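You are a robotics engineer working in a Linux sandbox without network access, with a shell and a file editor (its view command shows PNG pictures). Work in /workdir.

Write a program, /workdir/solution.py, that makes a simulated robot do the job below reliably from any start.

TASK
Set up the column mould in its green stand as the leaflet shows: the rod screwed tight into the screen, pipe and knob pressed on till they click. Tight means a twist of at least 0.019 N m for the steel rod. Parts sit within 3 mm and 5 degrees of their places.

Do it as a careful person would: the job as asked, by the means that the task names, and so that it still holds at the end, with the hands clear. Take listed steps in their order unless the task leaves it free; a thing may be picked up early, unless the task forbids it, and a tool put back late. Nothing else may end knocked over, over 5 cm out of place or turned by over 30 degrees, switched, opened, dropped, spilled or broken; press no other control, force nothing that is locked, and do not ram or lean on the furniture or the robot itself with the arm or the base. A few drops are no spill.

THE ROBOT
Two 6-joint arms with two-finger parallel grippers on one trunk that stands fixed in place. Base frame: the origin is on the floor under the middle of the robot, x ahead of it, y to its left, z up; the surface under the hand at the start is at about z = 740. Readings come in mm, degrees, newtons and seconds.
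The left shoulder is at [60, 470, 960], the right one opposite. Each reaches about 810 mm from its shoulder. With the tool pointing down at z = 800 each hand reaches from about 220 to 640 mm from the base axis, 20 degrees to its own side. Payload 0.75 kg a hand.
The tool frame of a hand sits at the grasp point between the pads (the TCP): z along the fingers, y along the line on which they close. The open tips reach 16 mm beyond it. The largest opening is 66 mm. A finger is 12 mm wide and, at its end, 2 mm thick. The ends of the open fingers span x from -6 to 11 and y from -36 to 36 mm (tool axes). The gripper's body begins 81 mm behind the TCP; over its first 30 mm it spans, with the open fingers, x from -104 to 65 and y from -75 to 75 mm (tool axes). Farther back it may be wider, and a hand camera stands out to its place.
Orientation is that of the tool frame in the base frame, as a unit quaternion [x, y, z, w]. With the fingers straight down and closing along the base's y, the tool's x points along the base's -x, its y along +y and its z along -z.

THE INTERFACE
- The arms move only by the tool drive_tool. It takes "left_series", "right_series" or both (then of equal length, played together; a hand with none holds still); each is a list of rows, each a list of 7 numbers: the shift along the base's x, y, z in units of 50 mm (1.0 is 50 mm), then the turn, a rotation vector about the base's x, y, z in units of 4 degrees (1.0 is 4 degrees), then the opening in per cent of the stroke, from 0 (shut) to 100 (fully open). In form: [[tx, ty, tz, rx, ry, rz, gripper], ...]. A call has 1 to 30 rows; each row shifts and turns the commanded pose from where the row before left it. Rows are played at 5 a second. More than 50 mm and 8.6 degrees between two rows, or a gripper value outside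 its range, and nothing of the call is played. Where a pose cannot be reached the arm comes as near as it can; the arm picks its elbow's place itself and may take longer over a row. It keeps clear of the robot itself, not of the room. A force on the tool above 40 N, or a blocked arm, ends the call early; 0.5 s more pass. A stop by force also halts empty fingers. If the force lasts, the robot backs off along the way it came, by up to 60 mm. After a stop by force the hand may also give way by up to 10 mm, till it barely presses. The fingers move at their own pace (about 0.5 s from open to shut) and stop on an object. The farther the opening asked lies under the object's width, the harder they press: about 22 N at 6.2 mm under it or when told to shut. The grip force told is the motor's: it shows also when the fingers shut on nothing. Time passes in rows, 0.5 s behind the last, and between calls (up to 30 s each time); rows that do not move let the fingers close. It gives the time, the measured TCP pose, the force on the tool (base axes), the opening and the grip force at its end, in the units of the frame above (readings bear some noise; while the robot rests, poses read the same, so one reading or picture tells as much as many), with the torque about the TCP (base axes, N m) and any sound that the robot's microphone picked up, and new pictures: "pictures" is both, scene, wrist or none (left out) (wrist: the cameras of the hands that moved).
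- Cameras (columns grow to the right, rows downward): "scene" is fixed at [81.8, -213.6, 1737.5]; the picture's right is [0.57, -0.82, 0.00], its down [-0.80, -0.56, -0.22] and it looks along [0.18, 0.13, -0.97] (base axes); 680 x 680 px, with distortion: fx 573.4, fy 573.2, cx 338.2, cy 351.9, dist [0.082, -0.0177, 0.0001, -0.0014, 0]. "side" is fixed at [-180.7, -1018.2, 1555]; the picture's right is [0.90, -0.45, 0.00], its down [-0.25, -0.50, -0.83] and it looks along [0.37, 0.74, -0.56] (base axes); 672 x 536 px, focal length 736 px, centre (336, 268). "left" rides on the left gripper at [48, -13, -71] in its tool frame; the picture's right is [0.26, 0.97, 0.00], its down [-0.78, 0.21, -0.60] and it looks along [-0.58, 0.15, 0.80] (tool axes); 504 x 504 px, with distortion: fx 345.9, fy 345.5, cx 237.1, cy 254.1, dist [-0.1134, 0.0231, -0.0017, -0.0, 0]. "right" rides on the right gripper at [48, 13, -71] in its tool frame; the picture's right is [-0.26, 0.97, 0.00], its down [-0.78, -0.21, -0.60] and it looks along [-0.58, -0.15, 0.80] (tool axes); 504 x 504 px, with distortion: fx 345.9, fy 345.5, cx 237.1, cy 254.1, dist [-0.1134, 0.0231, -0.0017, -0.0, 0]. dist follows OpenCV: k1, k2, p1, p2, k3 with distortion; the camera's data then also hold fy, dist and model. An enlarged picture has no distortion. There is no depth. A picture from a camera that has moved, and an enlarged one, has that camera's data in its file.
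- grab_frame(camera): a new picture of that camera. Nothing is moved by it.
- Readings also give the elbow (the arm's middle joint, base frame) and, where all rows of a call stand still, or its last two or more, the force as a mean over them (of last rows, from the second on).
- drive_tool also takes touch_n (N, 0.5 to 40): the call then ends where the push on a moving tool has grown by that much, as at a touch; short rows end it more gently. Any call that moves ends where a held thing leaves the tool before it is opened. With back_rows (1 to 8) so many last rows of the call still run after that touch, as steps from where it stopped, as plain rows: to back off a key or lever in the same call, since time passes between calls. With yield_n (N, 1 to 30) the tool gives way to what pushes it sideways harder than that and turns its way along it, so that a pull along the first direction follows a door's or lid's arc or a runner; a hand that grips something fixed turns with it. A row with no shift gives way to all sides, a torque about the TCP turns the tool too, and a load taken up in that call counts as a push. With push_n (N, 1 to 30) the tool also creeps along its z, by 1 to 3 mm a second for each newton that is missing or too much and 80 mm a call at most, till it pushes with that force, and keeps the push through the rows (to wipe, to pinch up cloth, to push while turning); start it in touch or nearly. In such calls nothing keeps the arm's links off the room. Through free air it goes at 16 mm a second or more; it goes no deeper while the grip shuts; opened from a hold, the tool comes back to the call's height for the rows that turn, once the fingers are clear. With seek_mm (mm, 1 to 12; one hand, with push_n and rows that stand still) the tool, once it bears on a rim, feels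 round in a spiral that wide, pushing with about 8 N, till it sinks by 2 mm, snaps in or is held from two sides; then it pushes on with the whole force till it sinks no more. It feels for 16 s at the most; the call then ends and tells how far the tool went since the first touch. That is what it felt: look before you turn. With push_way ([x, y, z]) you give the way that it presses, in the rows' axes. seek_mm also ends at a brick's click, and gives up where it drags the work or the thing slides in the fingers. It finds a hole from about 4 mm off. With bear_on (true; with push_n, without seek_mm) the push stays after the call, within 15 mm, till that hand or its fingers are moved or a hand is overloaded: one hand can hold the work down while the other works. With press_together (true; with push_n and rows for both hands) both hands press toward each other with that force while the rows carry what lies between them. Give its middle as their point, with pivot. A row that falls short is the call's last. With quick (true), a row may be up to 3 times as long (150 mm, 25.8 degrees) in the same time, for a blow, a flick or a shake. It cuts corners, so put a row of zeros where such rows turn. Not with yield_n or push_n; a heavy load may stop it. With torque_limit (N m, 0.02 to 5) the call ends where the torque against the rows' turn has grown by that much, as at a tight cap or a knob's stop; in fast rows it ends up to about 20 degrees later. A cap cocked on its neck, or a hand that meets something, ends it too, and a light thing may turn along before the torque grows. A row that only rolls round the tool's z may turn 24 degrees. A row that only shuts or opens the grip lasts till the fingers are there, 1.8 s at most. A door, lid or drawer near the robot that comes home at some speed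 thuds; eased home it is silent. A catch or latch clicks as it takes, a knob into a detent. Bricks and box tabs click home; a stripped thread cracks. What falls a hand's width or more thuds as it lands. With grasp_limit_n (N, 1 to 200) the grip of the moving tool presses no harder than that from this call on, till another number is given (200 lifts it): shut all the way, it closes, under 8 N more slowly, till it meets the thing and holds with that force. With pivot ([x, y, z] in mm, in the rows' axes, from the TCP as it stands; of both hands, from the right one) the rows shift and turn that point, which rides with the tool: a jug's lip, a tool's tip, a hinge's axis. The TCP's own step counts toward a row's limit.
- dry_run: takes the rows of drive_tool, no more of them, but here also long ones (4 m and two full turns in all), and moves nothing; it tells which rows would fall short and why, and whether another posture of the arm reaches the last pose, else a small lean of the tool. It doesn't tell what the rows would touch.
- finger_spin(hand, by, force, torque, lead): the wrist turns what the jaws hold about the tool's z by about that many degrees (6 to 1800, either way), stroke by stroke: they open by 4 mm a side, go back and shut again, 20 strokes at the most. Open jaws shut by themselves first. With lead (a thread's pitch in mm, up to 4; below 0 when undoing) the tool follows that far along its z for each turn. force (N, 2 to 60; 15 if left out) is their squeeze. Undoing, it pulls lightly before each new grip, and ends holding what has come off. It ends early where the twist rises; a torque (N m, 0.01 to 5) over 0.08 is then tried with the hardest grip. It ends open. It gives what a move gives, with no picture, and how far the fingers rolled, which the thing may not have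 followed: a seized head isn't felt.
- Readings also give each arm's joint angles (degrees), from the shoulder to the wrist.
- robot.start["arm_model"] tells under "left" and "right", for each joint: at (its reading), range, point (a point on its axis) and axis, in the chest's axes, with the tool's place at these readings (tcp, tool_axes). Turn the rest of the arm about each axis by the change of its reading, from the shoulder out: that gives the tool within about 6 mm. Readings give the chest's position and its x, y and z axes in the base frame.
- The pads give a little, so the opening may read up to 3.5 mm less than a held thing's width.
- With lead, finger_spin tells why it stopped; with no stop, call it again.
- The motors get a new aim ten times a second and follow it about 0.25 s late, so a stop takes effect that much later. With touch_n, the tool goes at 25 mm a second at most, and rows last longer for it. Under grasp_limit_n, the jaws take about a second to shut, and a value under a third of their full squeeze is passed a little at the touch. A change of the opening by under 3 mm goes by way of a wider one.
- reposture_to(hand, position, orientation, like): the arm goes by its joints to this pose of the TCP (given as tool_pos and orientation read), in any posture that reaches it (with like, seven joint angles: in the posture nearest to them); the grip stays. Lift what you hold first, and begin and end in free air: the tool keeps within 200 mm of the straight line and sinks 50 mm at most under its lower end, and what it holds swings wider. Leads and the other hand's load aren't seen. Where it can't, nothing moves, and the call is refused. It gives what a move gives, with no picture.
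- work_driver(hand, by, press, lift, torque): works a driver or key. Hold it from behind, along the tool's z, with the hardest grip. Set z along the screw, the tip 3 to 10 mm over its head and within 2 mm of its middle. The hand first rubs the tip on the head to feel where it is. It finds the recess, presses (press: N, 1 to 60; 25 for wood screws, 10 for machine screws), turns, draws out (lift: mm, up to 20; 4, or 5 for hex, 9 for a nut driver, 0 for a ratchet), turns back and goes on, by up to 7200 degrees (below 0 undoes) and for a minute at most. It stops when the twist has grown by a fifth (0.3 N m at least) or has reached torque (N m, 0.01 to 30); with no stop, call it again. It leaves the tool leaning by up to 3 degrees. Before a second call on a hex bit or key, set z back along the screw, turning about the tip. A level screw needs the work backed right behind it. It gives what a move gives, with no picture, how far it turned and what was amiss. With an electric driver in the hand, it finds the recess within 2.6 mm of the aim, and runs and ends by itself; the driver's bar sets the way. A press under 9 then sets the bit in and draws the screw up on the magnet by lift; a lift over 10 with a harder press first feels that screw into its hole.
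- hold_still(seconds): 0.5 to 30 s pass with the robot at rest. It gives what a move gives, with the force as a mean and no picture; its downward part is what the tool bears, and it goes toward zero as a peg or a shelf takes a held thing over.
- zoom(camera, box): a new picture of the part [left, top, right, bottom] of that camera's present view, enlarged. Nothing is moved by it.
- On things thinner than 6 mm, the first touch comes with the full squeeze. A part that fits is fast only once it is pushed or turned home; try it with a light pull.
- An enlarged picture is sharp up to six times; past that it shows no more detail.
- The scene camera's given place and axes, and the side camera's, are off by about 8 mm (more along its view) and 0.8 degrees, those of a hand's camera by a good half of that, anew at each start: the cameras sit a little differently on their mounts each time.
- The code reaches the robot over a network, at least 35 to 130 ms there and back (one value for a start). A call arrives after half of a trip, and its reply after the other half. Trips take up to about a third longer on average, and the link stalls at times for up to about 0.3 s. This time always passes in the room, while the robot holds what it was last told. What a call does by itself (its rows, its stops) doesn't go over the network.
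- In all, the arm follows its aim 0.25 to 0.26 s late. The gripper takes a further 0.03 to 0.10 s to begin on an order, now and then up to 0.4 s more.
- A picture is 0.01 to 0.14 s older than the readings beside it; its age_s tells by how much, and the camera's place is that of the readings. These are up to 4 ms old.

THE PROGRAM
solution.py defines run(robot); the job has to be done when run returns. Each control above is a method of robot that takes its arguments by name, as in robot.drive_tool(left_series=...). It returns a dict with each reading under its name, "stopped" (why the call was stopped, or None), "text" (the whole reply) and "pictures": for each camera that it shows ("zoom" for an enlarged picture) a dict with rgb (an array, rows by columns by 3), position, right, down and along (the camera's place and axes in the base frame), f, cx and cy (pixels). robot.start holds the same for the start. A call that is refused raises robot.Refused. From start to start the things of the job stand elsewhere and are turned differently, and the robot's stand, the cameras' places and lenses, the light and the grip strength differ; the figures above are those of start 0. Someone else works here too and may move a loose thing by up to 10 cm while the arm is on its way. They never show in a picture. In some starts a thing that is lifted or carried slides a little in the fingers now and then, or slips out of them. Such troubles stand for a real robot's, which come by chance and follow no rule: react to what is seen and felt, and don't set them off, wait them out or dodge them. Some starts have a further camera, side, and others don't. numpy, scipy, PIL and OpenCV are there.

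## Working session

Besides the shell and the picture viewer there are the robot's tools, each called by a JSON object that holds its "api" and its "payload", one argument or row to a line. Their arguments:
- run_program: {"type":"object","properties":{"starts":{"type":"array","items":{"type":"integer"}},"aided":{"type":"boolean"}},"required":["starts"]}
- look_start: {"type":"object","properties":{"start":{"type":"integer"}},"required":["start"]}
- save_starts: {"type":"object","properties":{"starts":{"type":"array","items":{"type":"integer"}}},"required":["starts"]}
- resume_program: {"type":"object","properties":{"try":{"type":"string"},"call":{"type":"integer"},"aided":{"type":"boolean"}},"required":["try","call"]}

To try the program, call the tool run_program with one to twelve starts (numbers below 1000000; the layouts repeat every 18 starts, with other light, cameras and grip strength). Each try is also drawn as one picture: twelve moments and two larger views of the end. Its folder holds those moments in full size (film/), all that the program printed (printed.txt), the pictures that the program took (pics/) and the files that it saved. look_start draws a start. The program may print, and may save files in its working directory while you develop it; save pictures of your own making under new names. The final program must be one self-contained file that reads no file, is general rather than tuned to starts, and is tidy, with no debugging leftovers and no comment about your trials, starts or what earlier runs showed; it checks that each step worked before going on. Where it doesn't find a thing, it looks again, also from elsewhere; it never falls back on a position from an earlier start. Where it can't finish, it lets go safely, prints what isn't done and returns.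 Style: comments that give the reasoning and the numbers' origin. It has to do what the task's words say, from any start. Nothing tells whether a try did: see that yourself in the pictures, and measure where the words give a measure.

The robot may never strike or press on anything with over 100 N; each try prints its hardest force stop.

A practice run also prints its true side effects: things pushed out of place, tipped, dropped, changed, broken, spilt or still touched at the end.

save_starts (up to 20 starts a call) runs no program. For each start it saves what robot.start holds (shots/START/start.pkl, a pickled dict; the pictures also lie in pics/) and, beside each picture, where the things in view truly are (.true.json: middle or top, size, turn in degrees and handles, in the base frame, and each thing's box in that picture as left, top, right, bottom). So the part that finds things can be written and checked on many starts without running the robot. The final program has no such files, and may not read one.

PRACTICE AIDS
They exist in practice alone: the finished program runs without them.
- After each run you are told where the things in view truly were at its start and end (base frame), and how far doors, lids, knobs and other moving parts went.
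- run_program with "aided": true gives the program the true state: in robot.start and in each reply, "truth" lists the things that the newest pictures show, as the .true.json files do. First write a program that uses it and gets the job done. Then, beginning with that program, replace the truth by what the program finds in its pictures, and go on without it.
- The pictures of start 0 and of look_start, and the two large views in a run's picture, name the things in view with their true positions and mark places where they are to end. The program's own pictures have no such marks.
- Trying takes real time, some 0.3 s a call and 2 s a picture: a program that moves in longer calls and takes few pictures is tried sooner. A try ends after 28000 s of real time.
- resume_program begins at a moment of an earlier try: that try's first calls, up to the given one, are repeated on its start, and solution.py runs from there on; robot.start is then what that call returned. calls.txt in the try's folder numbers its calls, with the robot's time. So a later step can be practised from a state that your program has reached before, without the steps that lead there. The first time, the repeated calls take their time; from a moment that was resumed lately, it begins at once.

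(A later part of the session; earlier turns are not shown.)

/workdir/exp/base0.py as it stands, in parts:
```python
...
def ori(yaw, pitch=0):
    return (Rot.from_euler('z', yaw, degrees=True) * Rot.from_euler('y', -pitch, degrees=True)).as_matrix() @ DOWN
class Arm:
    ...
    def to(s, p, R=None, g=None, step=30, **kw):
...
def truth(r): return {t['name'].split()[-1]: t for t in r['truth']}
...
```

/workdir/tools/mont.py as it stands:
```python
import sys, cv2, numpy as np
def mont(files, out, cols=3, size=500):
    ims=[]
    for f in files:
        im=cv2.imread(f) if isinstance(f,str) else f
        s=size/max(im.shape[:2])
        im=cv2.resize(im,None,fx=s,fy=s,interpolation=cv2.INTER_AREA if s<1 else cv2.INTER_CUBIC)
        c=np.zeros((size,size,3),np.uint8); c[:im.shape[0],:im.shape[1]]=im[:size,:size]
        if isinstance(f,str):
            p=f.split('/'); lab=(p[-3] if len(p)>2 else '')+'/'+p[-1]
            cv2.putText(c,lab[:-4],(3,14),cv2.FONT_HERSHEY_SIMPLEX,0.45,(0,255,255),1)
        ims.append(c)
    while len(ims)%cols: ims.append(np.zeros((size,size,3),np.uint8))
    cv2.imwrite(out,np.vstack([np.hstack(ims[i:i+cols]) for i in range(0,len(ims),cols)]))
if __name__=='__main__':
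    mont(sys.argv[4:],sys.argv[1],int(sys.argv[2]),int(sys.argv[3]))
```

View /workdir/tmp/a.png

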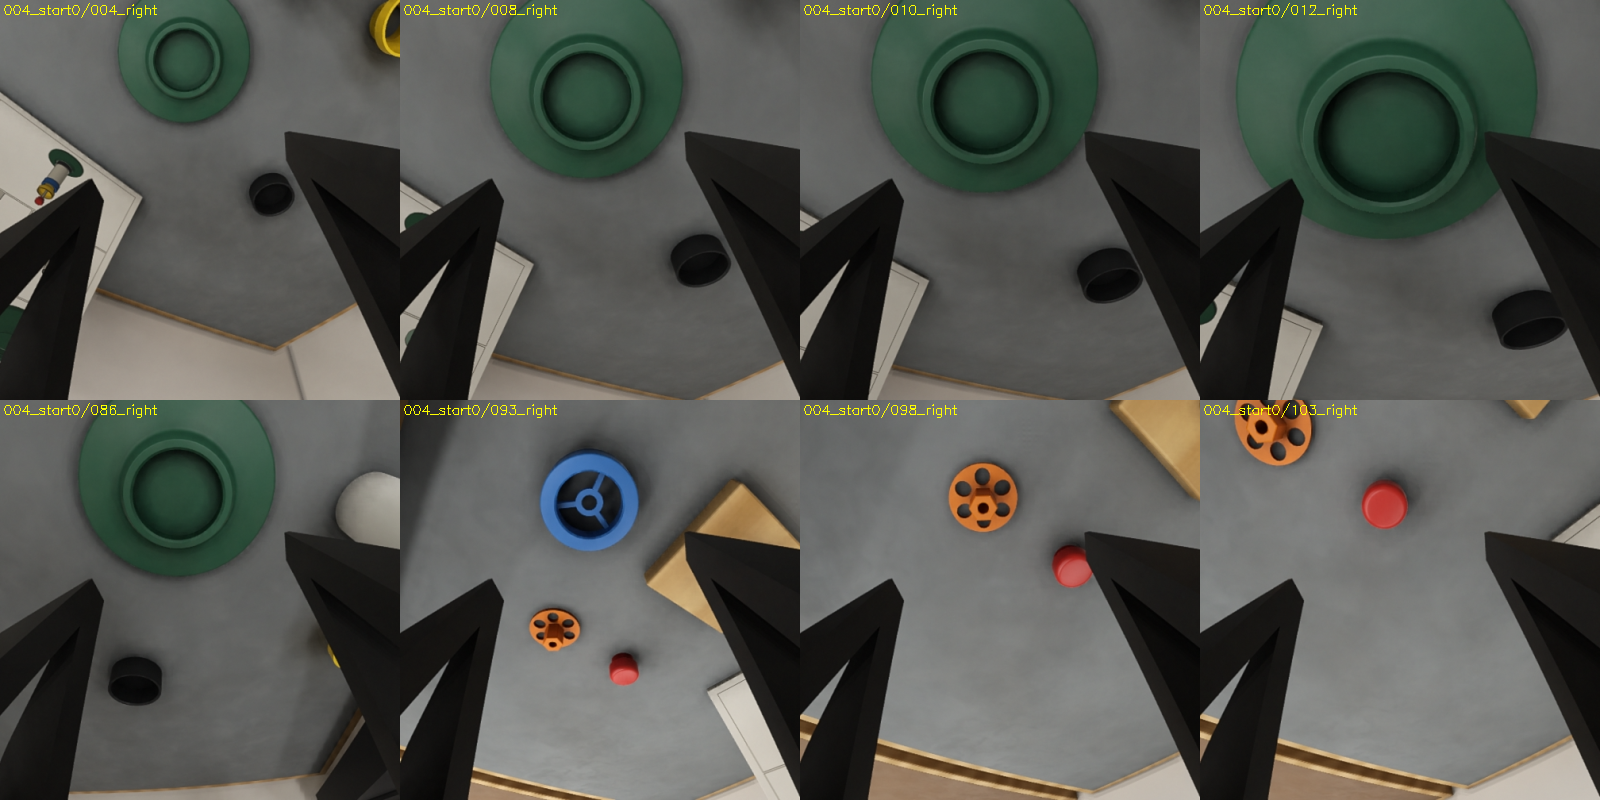

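```bash
cd /workdir; cat > exp/kin0.py <<'EOF'
import numpy as np
from scipy.spatial.transform import Rotation as Rot
J=[0,1,3,4,5,6]
class Kin:
    def __init__(s, m, chest=(0,0,960)):
        s.at=np.array(m['at'])[J]; s.pt=np.array(m['point'])[J]+chest; s.ax=np.array(m['axis'])[J]
        s.ax/=np.linalg.norm(s.ax,axis=1)[:,None]
        s.tcp=np.array(m['tcp'])+chest; s.R=Rot.from_matrix(np.array(m['tool_axes']).T).as_matrix()
    def fk(s,q,jac=False):
        R=np.eye(3); t=np.zeros(3); A=[];P=[]
        for a,p,d in zip(s.ax,s.pt,np.radians(q-s.at)):
            A.append(R@a); P.append(R@p+t)
            r=Rot.from_rotvec(a*d).as_matrix()
            t=t+R@(p-r@p); R=R@r
        p=R@s.tcp+t; Rt=R@s.R
        if not jac: return p,Rt
        A=np.array(A);P=np.array(P)
        return p,Rt,np.vstack([np.cross(A,p-P).T*np.pi/180,A.T])
    def ik(s,p,R,q):
        q=np.array(q,float)
        for i in range(30):
            p0,R0,Jm=s.fk(q,True)
            e=np.r_[p-p0,Rot.from_matrix(R@R0.T).as_rotvec(degrees=True)]
            if np.abs(e).max()<1e-4: break
            d=np.linalg.solve(Jm,e); q+=d*min(1,15/np.abs(d).max())
        return q
EOF
python3 - <<'EOF'
import sys; sys.path.insert(0,'exp')
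from base0 import *; from kin0 import *
log=pickle.load(open('runs/004_start0/log.pkl','rb'))
st=pickle.load(open('shots/0/start.pkl','rb'))
K=Kin(st['arm_model']['right'])
cm=[([402,-37,z],50) for z in (1000,950,900,850,800,850)]
p=np.array([402,-37,850.])
for ax in range(3):
    for sgn in (1,1,1,1,1,-1,-1,-1,-1,-1):
        p=p.copy(); p[ax]+=1.5*sgn; cm.append((p,50))
cm+=[([402,-37,900],y) for y in (0,100,150)]
cm+=[([285,-298,850],-40),([324,-408,850],-40),([402,-410,850],-40)]
for l,(p,y) in zip(log,cm):
    r=l['read']; q=np.array(r['right_joint angles'])[J]
    qm=K.ik(np.array(r['right_tool_pos']),Rot.from_quat(r['right_orientation']).as_matrix(),q)
    qc=K.ik(np.array(p,float),ori(y),q)
    _,_,Jm=K.fk(q,True); Jm=Jm.copy(); Jm[:3]*=180/np.pi/1000
    tau=Jm.T@np.r_[r['right_ft_force'],r['right_torque']]
    print(q,'fit',np.abs(qm-q).max().round(2),'c-q',qc-q,'tau',tau)
EOF
```

```text
[ 51.5  48.1  26.    0.2 105.8   1.9] fit 0.14 c-q [ 0.2   0.51 -1.28 -0.2   0.93 -0.24] tau [ 0.18  3.19  4.66 -0.02  4.28  0.02]
[51.5 46.4 42.8  0.2 92.9  1.8] fit 0.24 c-q [ 0.2  -2.05 -0.37 -0.2   0.37 -0.14] tau [ 0.21 -2.17 -6.29  0.02 -5.6   0.04]
[51.6 45.9 51.8  0.2 83.6  1.8] fit 0.07 c-q [ 0.1  -1.16 -0.53 -0.2   0.44 -0.14] tau [-0.09 -1.29 -4.8  -0.08 -3.95  0.02]
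[51.6 46.3 57.3  0.2 75.9  1.7] fit 0.07 c-q [ 0.1   0.8  -0.75 -0.2   0.49 -0.04] tau [-0.01 -2.59 -1.95 -0.08 -0.38 -0.01]
[51.7 49.9 60.2  0.2 69.3  1.7] fit 0.07 c-q [-0.    0.95 -0.87 -0.2   0.57 -0.04] tau [-0.26 -2.93 -2.11 -0.14 -0.39 -0.04]
[51.6 48.7 58.1  0.2 75.3  1.7] fit 0.08 c-q [ 0.1  -1.6  -1.55 -0.2   1.09 -0.04] tau [-0.14  3.46  1.6  -0.12 -0.36 -0.03]
[51.6 48.7 57.7  0.2 75.5  1.7] fit 0.09 c-q [-0.02 -1.36 -1.6  -0.2   1.11 -0.16] tau [ 0.08  3.57  2.37 -0.04  0.25  0.01]
[51.5 48.6 57.3  0.2 75.7  1.5] fit 0.07 c-q [-0.05 -1.02 -1.66 -0.2   1.12 -0.08] tau [0.45 3.45 2.66 0.09 0.59 0.01]
[51.4 48.6 57.   0.2 75.9  1.5] fit 0.09 c-q [-0.07 -0.77 -1.82 -0.2   1.14 -0.21] tau [0.2  3.69 3.36 0.01 1.14 0.03]
[51.3 48.6 56.6  0.2 76.   1.3] fit 0.14 c-q [-0.09 -0.52 -1.89 -0.2   1.27 -0.13] tau [-0.3   3.01  3.17 -0.13  1.3   0.03]
[51.2 48.6 55.7  0.2 76.6  1.2] fit 0.21 c-q [-0.11 -0.27 -1.47 -0.2   0.89 -0.15] tau [0.27 2.5  3.78 0.19 2.16 0.01]
[51.2 48.6 55.4  0.2 76.8  1.2] fit 0.06 c-q [ 0.01 -0.52 -0.69 -0.2   0.47 -0.03] tau [-0.26  1.05  1.17  0.    0.53 -0.02]
[51.2 48.6 55.7  0.2 76.8  1.2] fit 0.09 c-q [ 0.13 -0.77 -0.52 -0.2   0.24  0.09] tau [-0.3  -1.54 -3.95 -0.02 -2.79  0.02]
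[51.3 48.6 56.3  0.2 76.5  1.3] fit 0.04 c-q [ 0.15 -1.02 -0.66 -0.2   0.32  0.12] tau [-0.79 -1.93 -4.63 -0.17 -3.19 -0.  ]
[51.4 48.6 56.6  0.2 76.3  1.4] fit 0.23 c-q [ 0.18 -1.26 -0.5  -0.2   0.31  0.14] tau [-0.09 -1.97 -5.1   0.03 -3.63 -0.01]
[51.5 48.5 57.1  0.2 76.1  1.5] fit 0.03 c-q [ 0.2  -1.4  -0.55 -0.2   0.29  0.16] tau [-0.35 -1.38 -5.25 -0.05 -4.03 -0.01]
[51.6 48.5 57.1  0.2 76.1  1.6] fit 0.05 c-q [ 0.19 -1.09 -1.12 -0.2   0.56  0.16] tau [-0.67  2.56  1.9  -0.15  0.41 -0.03]
[51.7 48.5 56.6  0.2 76.3  1.7] fit 0.12 c-q [ 0.19 -0.79 -1.2  -0.2   0.64  0.15] tau [-0.27  3.66  3.69 -0.02  1.47 -0.04]
[51.8 48.5 55.9  0.2 76.6  1.8] fit 0.08 c-q [ 0.19 -0.48 -1.09 -0.2   0.62  0.15] tau [-0.08  2.98  3.94 -0.01  2.06 -0.02]
[51.9 48.5 55.5  0.2 76.8  1.9] fit 0.05 c-q [ 0.18 -0.16 -1.29 -0.2   0.7   0.14] tau [-0.43  3.15  4.47 -0.07  2.48 -0.03]
[52.  48.5 54.9  0.1 77.1  2. ] fit 0.25 c-q [ 0.18  0.16 -1.3  -0.1   0.69  0.14] tau [ 0.16  2.48  4.67  0.12  3.03 -0.03]
[52.  48.5 54.9  0.1 77.1  2. ] fit 0.12 c-q [ 0.08 -0.16 -0.69 -0.1   0.4   0.04] tau [-0.47 -0.82 -1.47 -0.12 -0.97 -0.  ]
[52.  48.5 55.1  0.1 77.1  2. ] fit 0.11 c-q [-0.01 -0.48 -0.29 -0.1   0.12 -0.05] tau [ 0.03 -2.35 -3.8   0.13 -2.27  0.06]
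[52.  48.5 55.8  0.1 76.7  2. ] fit 0.14 c-q [-0.11 -0.79 -0.4  -0.1   0.24 -0.15] tau [ 0.29 -1.87 -4.24  0.16 -2.89 -0.02]
[51.9 48.5 56.4  0.1 76.4  2. ] fit 0.04 c-q [-0.11 -1.09 -0.42 -0.1   0.26 -0.24] tau [ 0.37 -1.84 -4.7   0.22 -3.31  0.05]
[51.8 48.5 57.1  0.1 76.1  1.9] fit 0.13 c-q [-0.1  -1.4  -0.55 -0.1   0.29 -0.24] tau [ 0.63 -1.31 -5.07  0.29 -3.91  0.05]
[51.8 48.4 57.2  0.1 76.1  1.9] fit 0.17 c-q [-0.1  -1.39 -0.76 -0.1   0.5  -0.24] tau [ 0.41 -0.92 -5.13  0.23 -4.3   0.03]
[51.8 48.4 57.2  0.1 76.1  1.9] fit 0.13 c-q [-0.1  -1.48 -0.89 -0.1   0.72 -0.24] tau [ 0.21 -0.17 -4.06  0.14 -3.78  0.04]
[51.7 48.4 57.2  0.1 76.4  1.8] fit 0.12 c-q [-0.   -1.57 -1.01 -0.1   0.63 -0.14] tau [-0.26  2.09  0.31 -0.02 -0.93  0.08]
[51.7 48.4 57.   0.1 76.7  1.8] fit 0.06 c-q [-0.   -1.66 -0.94 -0.1   0.55 -0.14] tau [-0.57  3.66  2.55 -0.19  0.4  -0.  ]
[51.7 48.3 56.9  0.1 76.9  1.8] fit 0.07 c-q [-0.   -1.65 -0.96 -0.1   0.56 -0.14] tau [-0.04  3.54  2.35  0.09  0.24  0.05]
[51.7 48.3 56.8  0.1 76.9  1.8] fit 0.2 c-q [-0.   -1.56 -0.74 -0.1   0.35 -0.14] tau [ 0.13  2.39  0.25  0.12 -0.95  0.04]
[51.7 48.3 56.8  0.1 76.9  1.8] fit 0.09 c-q [-0.   -1.47 -0.61 -0.1   0.13 -0.14] tau [ 0.03  1.98  0.08  0.11 -0.74  0.03]
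[51.7 48.3 56.8  0.1 76.5  1.8] fit 0.07 c-q [-0.   -1.38 -0.49 -0.1   0.32 -0.14] tau [-0.03 -1.65 -5.24 -0.   -3.89  0.02]
[51.7 48.3 56.9  0.1 76.4  1.8] fit 0.11 c-q [-0.   -1.29 -0.46 -0.1   0.2  -0.14] tau [ 0.38 -1.51 -4.8   0.22 -3.56  0.03]
[51.7 48.2 56.9  0.1 76.2  1.8] fit 0.07 c-q [-0.   -1.1  -0.35 -0.1   0.19 -0.14] tau [ 0.15 -1.22 -4.34  0.11 -3.28  0.01]
[51.8 46.4 51.6 -0.6 84.  51.6] fit 0.03 c-q [-0.11 -1.67 -0.31  0.64  0.01  0.05] tau [-0.38  0.04 -2.24 -0.05 -2.16 -0.02]
[ 51.5  46.4  51.5   0.7  84.  -48.4] fit 0.13 c-q [ 0.2  -1.67 -0.22 -0.73  0.02  0.07] tau [ 0.14  2.46  1.55 -0.02  0.08  0.02]
[ 51.4  46.4  49.4   0.8  86.1 -98.3] fit 0.1 c-q [ 0.31 -1.68  1.92 -0.84 -2.14 -0.03] tau [0.31 0.97 1.95 0.14 1.43 0.03]
[ 38.3   0.1 132.   -1.4  47.7  79. ] fit 0.13 c-q [-0.91  1.44  0.52  1.47 -1.74 -1.7 ] tau [ 0.1  -1.52 -1.61  0.11 -0.05  0.01]
[ 14.   -2.  134.6  -1.   46.7  54.5] fit 0.07 c-q [-0.79  1.63  0.38  1.06 -1.28 -1.37] tau [ 0.2  -1.58 -1.87  0.15 -0.15  0.01]
[ 10.7   9.9 118.5  -0.9  51.   51.2] fit 0.07 c-q [-0.76  1.43  0.15  0.95 -0.95 -1.32] tau [ 0.23 -1.85 -1.67  0.14 -0.04  0.03]
```

```bash
cd /workdir; cat exp/base0.py > solution.py; cat >> solution.py <<'EOF'
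def proj(pic,P):
    Rm=np.array([pic['right'],pic['down'],pic['along']]); X=(np.atleast_2d(P)-pic['position'])@Rm.T
    K=np.array([[pic['f'],0,pic['cx']],[0,pic.get('fy',pic['f']),pic['cy']],[0,0,1]])
    return cv2.projectPoints(X,np.zeros(3),np.zeros(3),K,np.array(pic.get('dist',np.zeros(5))))[0][:,0],X[:,2]
def run(robot):
    R = Arm(robot,'right'); L = Arm(robot,'left')
    L.to([*L.p[:2],1090]); R.to([*R.p[:2],1090])
    L.to([330,620,1090],ori(25)); R.to([330,-620,1090],ori(-25))
    log=[]
    for cam in ('scene','side'):
        r=robot.grab_frame(camera=cam); pic=r['pictures'][cam]; T=truth(r)
        log.append(dict(cam=cam,name='all',pic=pic,T=T))
        for n,t in T.items():
            if n=='leaflet': continue
            uv,d=proj(pic,np.array(t['centre'])); h=max(np.hypot(t['size'][0],t['size'][2])*0.6*pic['f']/d[0],35)
            u,v=uv[0]
            try: z=robot.zoom(camera=cam,box=[int(u-h),int(v-h),int(u+h),int(v+h)])
            except robot.Refused as e: print(e); continue
            log.append(dict(cam=cam,name=n,pic=z['pictures']['zoom'],T=T))
    pickle.dump(log,open('log.pkl','wb'))
EOF
```

```text
(no output)
```

{"api": "run_program", "payload": {
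  "starts": [16,1,15],
  "aided": true
}}

```text
start 16: the program ran to its end; ended at 13 s after 22 calls; force stops 0; side effects: none; picture: runs/005_start16/film.png
truly, at the start (base frame, mm): iron stand middle [359.0, -23.0, 752.0], turned -81.0 degrees; end cup middle [270.0, 114.0, 753.0], turned 130.0 degrees; flower screen middle [391.0, 122.0, 751.0], turned -98.0 degrees; rod guide middle [395.0, -340.0, 750.0], turned 106.0 degrees; pouring collar middle [352.0, 241.0, 760.0], turned 177.0 degrees; steel rod middle [410.0, -169.0, 843.0], turned -85.0 degrees; mould pipe middle [471.0, 111.0, 795.0], turned -31.0 degrees; pull knob middle [484.0, -38.0, 751.0], turned -9.0 degrees; rod holder middle [410.0, -169.0, 764.0], turned -85.0 degrees; column mould leaflet middle [699.0, -103.0, 873.0], turned -94.0 degrees
truly, at the end (base frame, mm): iron stand middle [359.0, -23.0, 752.0], turned -81.0 degrees; end cup middle [270.0, 114.0, 753.0], turned 130.0 degrees; flower screen middle [391.0, 122.0, 751.0], turned -98.0 degrees; rod guide middle [395.0, -340.0, 750.0], turned 106.0 degrees; pouring collar middle [352.0, 241.0, 760.0], turned 177.0 degrees; steel rod middle [410.0, -169.0, 843.0], turned -85.0 degrees; mould pipe middle [471.0, 111.0, 795.0], turned -31.0 degrees; pull knob middle [484.0, -38.0, 751.0], turned -9.0 degrees

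start 1: the program ran to its end; ended at 12 s after 22 calls; force stops 0; side effects: none; picture: runs/005_start1/film.png
truly, at the start (base frame, mm): iron stand middle [478.0, -4.0, 752.0], turned 169.0 degrees; end cup middle [258.0, 116.0, 753.0], turned -80.0 degrees; flower screen middle [454.0, 143.0, 751.0], turned 154.0 degrees; rod guide middle [282.0, -155.0, 750.0], turned 98.0 degrees; pouring collar middle [324.0, -20.0, 760.0], turned 128.0 degrees; steel rod middle [402.0, -166.0, 843.0], turned -64.0 degrees; mould pipe middle [519.0, 241.0, 795.0], turned -150.0 degrees; pull knob middle [303.0, -290.0, 751.0], turned -174.0 degrees; rod holder middle [402.0, -166.0, 764.0], turned -64.0 degrees
truly, at the end (base frame, mm): iron stand middle [478.0, -4.0, 752.0], turned 169.0 degrees; end cup middle [258.0, 116.0, 753.0], turned -80.0 degrees; flower screen middle [454.0, 143.0, 751.0], turned 154.0 degrees; rod guide middle [282.0, -155.0, 750.0], turned 98.0 degrees; pouring collar middle [324.0, -20.0, 760.0], turned 128.0 degrees; steel rod middle [402.0, -166.0, 843.0], turned -64.0 degrees; mould pipe middle [519.0, 241.0, 795.0], turned -150.0 degrees; pull knob middle [303.0, -290.0, 751.0], turned -174.0 degrees

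start 15: the program ran to its end; ended at 11 s after 22 calls; force stops 0; side effects: none; picture: runs/005_start15/film.png
truly, at the start (base frame, mm): iron stand middle [364.0, -25.0, 752.0], turned -90.0 degrees; end cup middle [326.0, 93.0, 753.0], turned 173.0 degrees; flower screen middle [326.0, -186.0, 751.0], turned 174.0 degrees; rod guide middle [331.0, -308.0, 750.0], turned 101.0 degrees; pouring collar middle [440.0, 206.0, 760.0], turned 81.0 degrees; steel rod middle [418.0, -165.0, 843.0], turned -90.0 degrees; mould pipe middle [273.0, 345.0, 795.0], turned -169.0 degrees; pull knob middle [509.0, -87.0, 751.0], turned -145.0 degrees; rod holder middle [418.0, -165.0, 764.0], turned -90.0 degrees; column mould leaflet middle [691.0, 96.0, 873.0], turned -81.0 degrees
truly, at the end (base frame, mm): iron stand middle [364.0, -25.0, 752.0], turned -90.0 degrees; end cup middle [326.0, 93.0, 753.0], turned 173.0 degrees; flower screen middle [326.0, -186.0, 751.0], turned 174.0 degrees; rod guide middle [331.0, -308.0, 750.0], turned 101.0 degrees; pouring collar middle [440.0, 206.0, 760.0], turned 81.0 degrees; steel rod middle [418.0, -165.0, 843.0], turned -90.0 degrees; mould pipe middle [273.0, 345.0, 795.0], turned -169.0 degrees; pull knob middle [509.0, -87.0, 751.0], turned -145.0 degrees
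```

```bash
cd /workdir; cat runs/005_start*/printed.txt; python3 - <<'EOF'
import pickle,sys; sys.path.insert(0,'tools')
from mont import mont
log=pickle.load(open('runs/005_start16/log.pkl','rb'))
mont([l['pic']['rgb'][...,::-1] for l in log if l['cam']=='side' and l['name'] not in ('all',)],'tmp/a.png',3,480)
EOF
```

```text
(no output)
```

View /workdir/tmp/a.png

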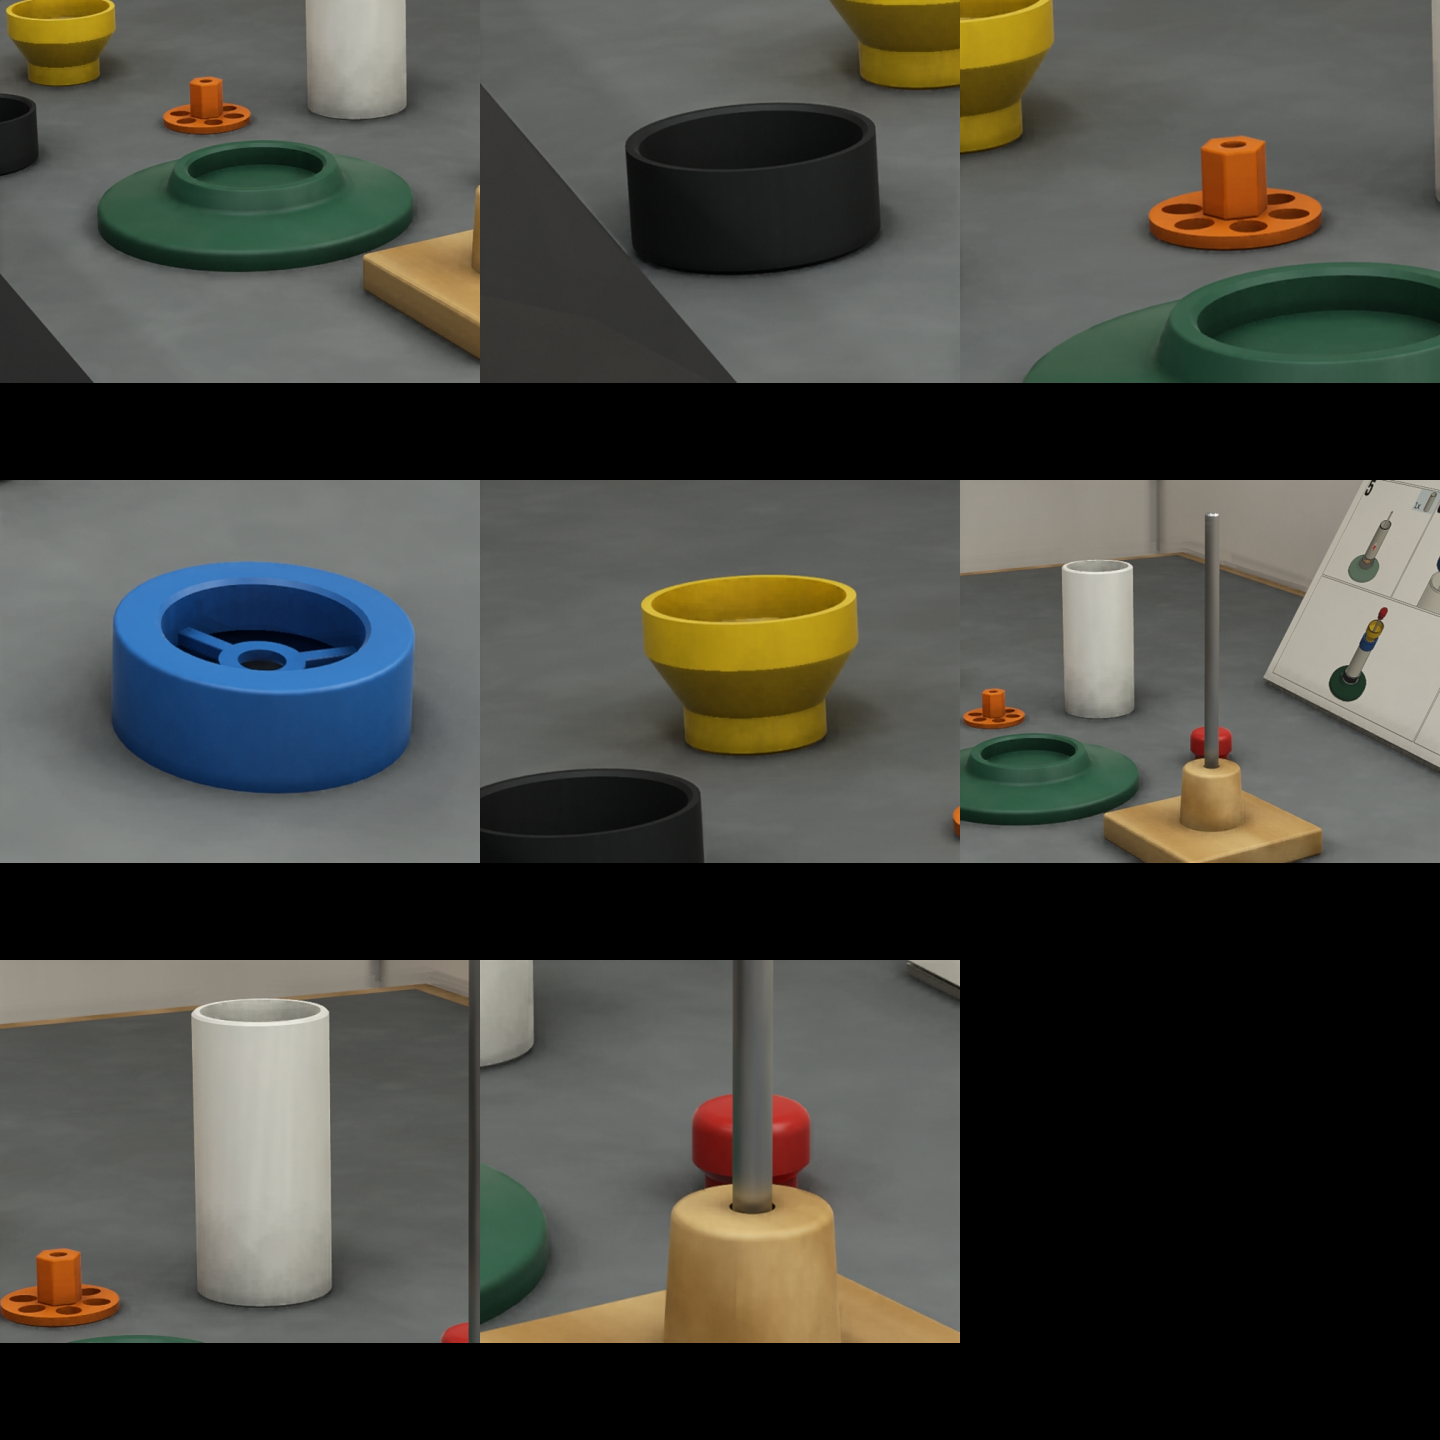

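```bash
cd /workdir; cat > exp/vis0.py <<'EOF'
import numpy as np, cv2
from scipy.spatial.transform import Rotation as Rot
UP=np.array([0,0,1.0])
def unit(v):
    v=np.asarray(v,float); return v/np.linalg.norm(v,axis=-1,keepdims=True)
def across(axis):
    u=unit(np.cross([0,1,0] if abs(axis[1])<0.9 else [1,0,0],axis)); return np.array([u,np.cross(axis,u),axis])
class View:
    def __init__(s,pic):
        s.rgb=pic['rgb']; s.pos=np.array(pic['position'],float)
        s.R=Rot.from_matrix(np.array([pic['right'],pic['down'],pic['along']])).as_matrix()
        s.f=np.array([pic['f'],pic.get('fy',pic['f'])]); s.c=np.array([pic['cx'],pic['cy']])-0.5
        s.dist=np.array(pic.get('dist',np.zeros(5)),float)
        s.img=cv2.GaussianBlur(s.rgb.astype(np.float32),(0,0),0.7)
        s.blind=np.zeros(s.rgb.shape[:2],bool)
    def project(s,P):
        X=(np.asarray(P,float)-s.pos)@s.R.T; z=np.maximum(X[...,2],1e-3)
        x,y=X[...,0]/z,X[...,1]/z; k1,k2,p1,p2,k3=s.dist
        r2=np.minimum(x*x+y*y,2.0); k=1+r2*(k1+r2*(k2+r2*k3))
        return np.stack([x*k+2*p1*x*y+p2*(r2+2*x*x),y*k+p1*(r2+2*y*y)+2*p2*x*y],-1)*s.f+s.c
    def ray(s,uv):
        uv=np.asarray(uv,float); n=((uv-s.c)/s.f).reshape(-1,1,2)
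        n=cv2.undistortPointsIter(n,np.eye(3),s.dist,None,None,(cv2.TERM_CRITERIA_COUNT,20,0)).reshape(uv.shape)
        return unit(np.concatenate([n,np.ones(uv.shape[:-1]+(1,))],-1)@s.R)
def outline(prof,eye,n=96):
    """eye in the solid's frame. Returns index of vertex, share along segment, angle, kind"""
    prof=np.asarray(prof,float); nxt=np.roll(prof,-1,0); d=unit(nxt-prof); nr,nh=d[:,1],-d[:,0]
    th=(np.arange(n)+0.5)*2*np.pi/n; rho=np.hypot(eye[0],eye[1]); phi=np.arctan2(eye[1],eye[0])
    face=nr[:,None]*(rho*np.cos(th-phi)-prof[:,:1])+nh[:,None]*(eye[2]-prof[:,1:])>0
    out=[]
    for i,(r,h) in enumerate(prof):
        if r>0:
            bend=np.degrees(np.arctan2(d[i-1,0]*d[i,1]-d[i-1,1]*d[i,0],d[i-1]@d[i]))
            cont=(face[i]!=face[i-1])&(bend>0); crease=face[i]&face[i-1]&(abs(bend)>35)
            out+=[(i,0,t,0) for t in th[cont]]+[(i,0,t,1) for t in th[crease]]
        if abs(nr[i])>0.1 and max(r,nxt[i,0])>0 and nr[i]>0:
            c=(r-nh[i]*(eye[2]-h)/nr[i])/max(rho,1e-6); L=np.linalg.norm(nxt[i]-prof[i])
            if abs(c)<1 and L>3:
                m=int(L/2)
                out+=[(i,(k+0.5)/m,phi+sg*np.arccos(c),2) for sg in (1,-1) for k in range(m)]
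    return np.array(out)
def points(prof,o):
    prof=np.asarray(prof,float); i=o[:,0].astype(int); d=np.roll(prof,-1,0)[i]-prof[i]; rh=prof[i]+d*o[:,1:2]
    c,s=np.cos(o[:,2]),np.sin(o[:,2])
    P=np.c_[rh[:,0]*c,rh[:,0]*s,rh[:,1]]
    T=np.where(o[:,3:4]==2,unit(np.c_[d[:,0]*c,d[:,0]*s,d[:,1]]),np.c_[-s,c,0*s])
    return P,T
def hidden(prof,eye,P,eps=0.6):
    prof=np.asarray(prof,float); nxt=np.roll(prof,-1,0)
    D=eye-P; L=np.linalg.norm(D,axis=1); D=D/L[:,None]; hit=np.zeros(len(P),bool)
    for (r0,h0),(r1,h1) in zip(prof,nxt):
        if max(r0,r1)==0: continue
        if abs(h1-h0)<1e-3:
            t=(h0-P[:,2])/np.where(np.abs(D[:,2])<1e-9,1e-9,D[:,2]); r=np.hypot(*(P[:,:2]+t[:,None]*D[:,:2]).T)
            hit|=(t>eps)&(t<L)&(r>min(r0,r1))&(r<max(r0,r1))
        else:
            k=(r1-r0)/(h1-h0); rp=r0+k*(P[:,2]-h0)
            a=D[:,0]**2+D[:,1]**2-(k*D[:,2])**2; b=P[:,0]*D[:,0]+P[:,1]*D[:,1]-k*D[:,2]*rp; c=P[:,0]**2+P[:,1]**2-rp**2
            q=b*b-a*c; ok=q>1e-3; q=np.sqrt(np.maximum(q,0)); a=np.where(np.abs(a)<1e-9,1e-9,a)
            for t in ((-b+q)/a,(-b-q)/a):
                h=P[:,2]+t*D[:,2]; hit|=ok&(t>eps)&(t<L)&(h>min(h0,h1))&(h<max(h0,h1))
    return hit
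def search(v,uv,nrm,reach):
    k=np.arange(-reach-1,reach+1.01,0.5); tan=nrm[:,::-1]*[1,-1]; prof=0
    for a in (-1.5,0,1.5):
        xy=(uv[:,None]+a*tan[:,None]+k[None,:,None]*nrm[:,None]).astype(np.float32)
        prof=prof+cv2.remap(v.img,xy[...,0],xy[...,1],cv2.INTER_CUBIC,borderMode=cv2.BORDER_REPLICATE)/3
    g=np.linalg.norm(prof[:,2:]-prof[:,:-2],axis=2); k=k[2:-2]
    m=g[:,1:-1]; peak=(m>=g[:,2:])&(m>g[:,:-2])
    sc=np.where(peak,np.sqrt(m)*np.exp(-0.5*(k/(0.7*reach))**2),0); j=sc.argmax(1); i=np.arange(len(uv))
    a,b,c=g[i,j],g[i,j+1],g[i,j+2]
    return k[j]+0.25*(a-c)/np.minimum(a-2*b+c,-1e-6),np.where(sc[i,j]>0,b,0)
EOF
cat > exp/geo.py <<'EOF'
import sys,pickle; sys.path[:0]=['exp','tools']
from vis0 import *; from mont import mont
np.set_printoptions(precision=2, suppress=True, linewidth=200)
M={
'stand':(dict(R=70,h1=7,r2=67.5,h2=9,r3=39,h3=14,r4=35.5,h4=23.5,r5=31.8,ri=30.2,hc=22.5,hf=12),lambda R,h1,r2,h2,r3,h3,r4,h4,r5,ri,hc,hf:[(0,0),(R-.7,0),(R,.7),(R,h1),(R-.6,h1+1.1),(r2,h2),(r3,h3),(r4,h4),(r4-.8,24),(r5,24),(ri,hc),(ri,hf),(0,hf)]),
'cup':(dict(R=29.3,H=26,rc=27.8,ri=26.3,hc=24.5,hf=3),lambda R,H,rc,ri,hc,hf:[(0,0),(R-1,0),(R,1),(R,H),(rc,H),(ri,hc),(ri,hf),(0,hf)]),
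'screen':(dict(R=22,t=3,H=22,ri=3.2),lambda R,t,H,ri:[(0,0),(R,0),(R,t),(7.9,t),(7.9,H),(ri,H),(ri,8),(0,8)]),
'guide':(dict(R=29.5,H=21,b=.6,rc=20.5,ri=19.3,hc=19.8,hl=10),lambda R,H,b,rc,ri,hc,hl:[(26.4,0),(R,0),(R,H-b),(R-b,H),(rc,H),(ri,hc),(ri,hl),(26.4,hl)]),
'hub':(dict(R=8,ri=4.7,H=13),lambda R,ri,H:[(ri,9),(R,9),(R,H),(ri,H)]),
'collar':(dict(R=29.5,H=40,rb=19,h1=10,h2=26,ri=26.5,h3=27,rj=16.5),lambda R,H,rb,h1,h2,ri,h3,rj:[(rj,0),(rb,0),(rb,h1),(R,h2),(R,H),(ri,H),(ri,h3),(rj,11)]),
'pipe':(dict(R=26,H=110,c=1.2,ri=22.8),lambda R,H,c,ri:[(ri,0),(R-c,0),(R,c),(R,H-c),(R-c,H),(ri,H)]),
'knob':(dict(R=14,H=22,b=3,rb=11,h1=8),lambda R,H,b,rb,h1:[(0,0),(rb,0),(rb,h1),(R,h1+1),(R,H-b),(R-.134*b,H-.5*b),(R-.5*b,H-.134*b),(R-b,H),(0,H)]),
'rod':(dict(R=4,H=175,c=1),lambda R,H,c:[(0,32),(R,32),(R,H-c),(R-c,H),(0,H)]),
'holder':(dict(r0=18,r1=16,h0=12,H=48,b=1,ri=4.6),lambda r0,r1,h0,H,b,ri:[(0,h0),(r0,h0),(r1,H-b),(r1-b,H),(ri,H),(ri,16),(0,16)]),
}
logs=[pickle.load(open(f'runs/005_start{s}/log.pkl','rb')) for s in (16,1,15)]
def foot(T,n):
    t=T['guide' if n=='hub' else n]; return np.array([*t['centre'][:2],t['foot_top_z'][0]])
def edges(v,prof,c):
    o=outline(prof,v.pos-c); P,T=points(prof,o); ok=~hidden(prof,v.pos-c,P); o,P,T=o[ok],P[ok]+c,T[ok]
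    uv=v.project(P); t=unit(v.project(P+0.1*T)-uv); return o,uv,t[:,::-1]*[1,-1]
def slide(v,uv,n,rg):
    g=cv2.GaussianBlur(v.img,(0,0),1.5); gx=cv2.Sobel(g,-1,1,0);gy=cv2.Sobel(g,-1,0,1); H,W=g.shape[:2]
    s=np.stack(np.meshgrid(np.arange(-rg,rg,3),np.arange(-rg,rg,3)),-1).reshape(-1,2); uv=uv[::2];n=n[::2]
    p=np.rint(uv[None]+s[:,None]).astype(int); x=p[...,0].clip(0,W-1);y=p[...,1].clip(0,H-1)
    a=np.linalg.norm(gx[y,x]*n[:,:1]+gy[y,x]*n[:,1:],axis=2); b=np.linalg.norm(gx[y,x]*n[:,1:]-gy[y,x]*n[:,:1],axis=2)
    return s[((a-b)/(a+b+20)).sum(1).argmax()]
ims=[]
for name in (sys.argv[1:] or M):
    par,fn=M[name]; keys=list(par); x0=np.array([par[k] for k in keys],float); x=x0.copy(); obs=[]
    for log in logs:
        for l in log:
            if l['name']==('guide' if name=='hub' else name):
                v=View(l['pic']); c=foot(l['T'],name); g='guide' if name=='hub' else name
                o,uv,n=edges(v,M[g][1](**M[g][0]),c); v.c+=slide(v,uv,n,170); obs.append((v,c))
    for reach in (6,5,4,3,3,2,2,2):
        A=[];b=[]
        for k,(v,c) in enumerate(obs):
            o,uv,n=edges(v,fn(*x),c); d,g=search(v,uv,n,reach); w=np.sqrt(np.minimum(g/10,1)**2/(1+(d/(reach/4))**2))
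            Jm=np.zeros((len(o),len(x)+2*len(obs))); Jm[:,len(x)+2*k:len(x)+2*k+2]=n
            for j in range(len(x)):
                y=x.copy(); y[j]+=0.01; Jm[:,j]=((v.project(points(fn(*y),o)[0]+c)-uv)*n).sum(1)/0.01
            A.append(Jm*w[:,None]); b.append(d*w)
        A.append(np.eye(len(x),len(x)+2*len(obs))*3); b.append((x0-x)*3)
        dx=np.linalg.lstsq(np.vstack(A),np.concatenate(b),rcond=None)[0]; x+=dx[:len(x)]
        for k,(v,c) in enumerate(obs): v.c+=dx[len(x)+2*k:len(x)+2*k+2]
    print(name,len(obs),{k:round(float(a),2) for k,a in zip(keys,x)})
    for v,c in obs[-3:]:
        o,uv,n=edges(v,fn(*x),c); im=v.rgb[...,::-1].copy(); im=(255*(im/255)**0.7).astype(np.uint8)
        for p,k in zip(uv,o[:,3]): cv2.circle(im,tuple(np.rint(p*16).astype(int)),14,[(255,0,255),(255,255,0),(255,0,255)][int(k)],-1,cv2.LINE_AA,4)
        lo=np.maximum(uv.min(0)-15,0).astype(int);hi=(uv.max(0)+15).astype(int); ims.append(im[lo[1]:hi[1],lo[0]:hi[0]])
mont(ims,'tmp/a.png',6,290)
EOF
python3 exp/geo.py
```

```text
stand 6 {'R': 69.57, 'h1': 6.7, 'r2': 68.14, 'h2': 9.23, 'r3': 39.85, 'h3': 15.03, 'r4': 35.73, 'h4': 23.62, 'r5': 31.28, 'ri': 29.79, 'hc': 22.49, 'hf': 14.04}
cup 6 {'R': 29.17, 'H': 25.99, 'rc': 27.37, 'ri': 26.19, 'hc': 24.81, 'hf': 3.99}
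screen 6 {'R': 22.05, 't': 3.75, 'H': 21.68, 'ri': 3.34}
guide 6 {'R': 29.07, 'H': 20.98, 'b': 0.28, 'rc': 20.77, 'ri': 19.82, 'hc': 20.1, 'hl': 10.18}
hub 6 {'R': 8.45, 'ri': 4.74, 'H': 11.98}
collar 6 {'R': 28.99, 'H': 38.97, 'rb': 19.2, 'h1': 10.14, 'h2': 26.03, 'ri': 26.37, 'h3': 27.0, 'rj': 16.41}
pipe 6 {'R': 25.9, 'H': 109.84, 'c': 1.06, 'ri': 22.79}
knob 6 {'R': 13.87, 'H': 21.78, 'b': 3.63, 'rb': 10.87, 'h1': 7.92}
rod 6 {'R': 3.92, 'H': 174.35, 'c': 0.83}
holder 0 {'r0': 18.0, 'r1': 16.0, 'h0': 12.0, 'H': 48.0, 'b': 1.0, 'ri': 4.6}
```

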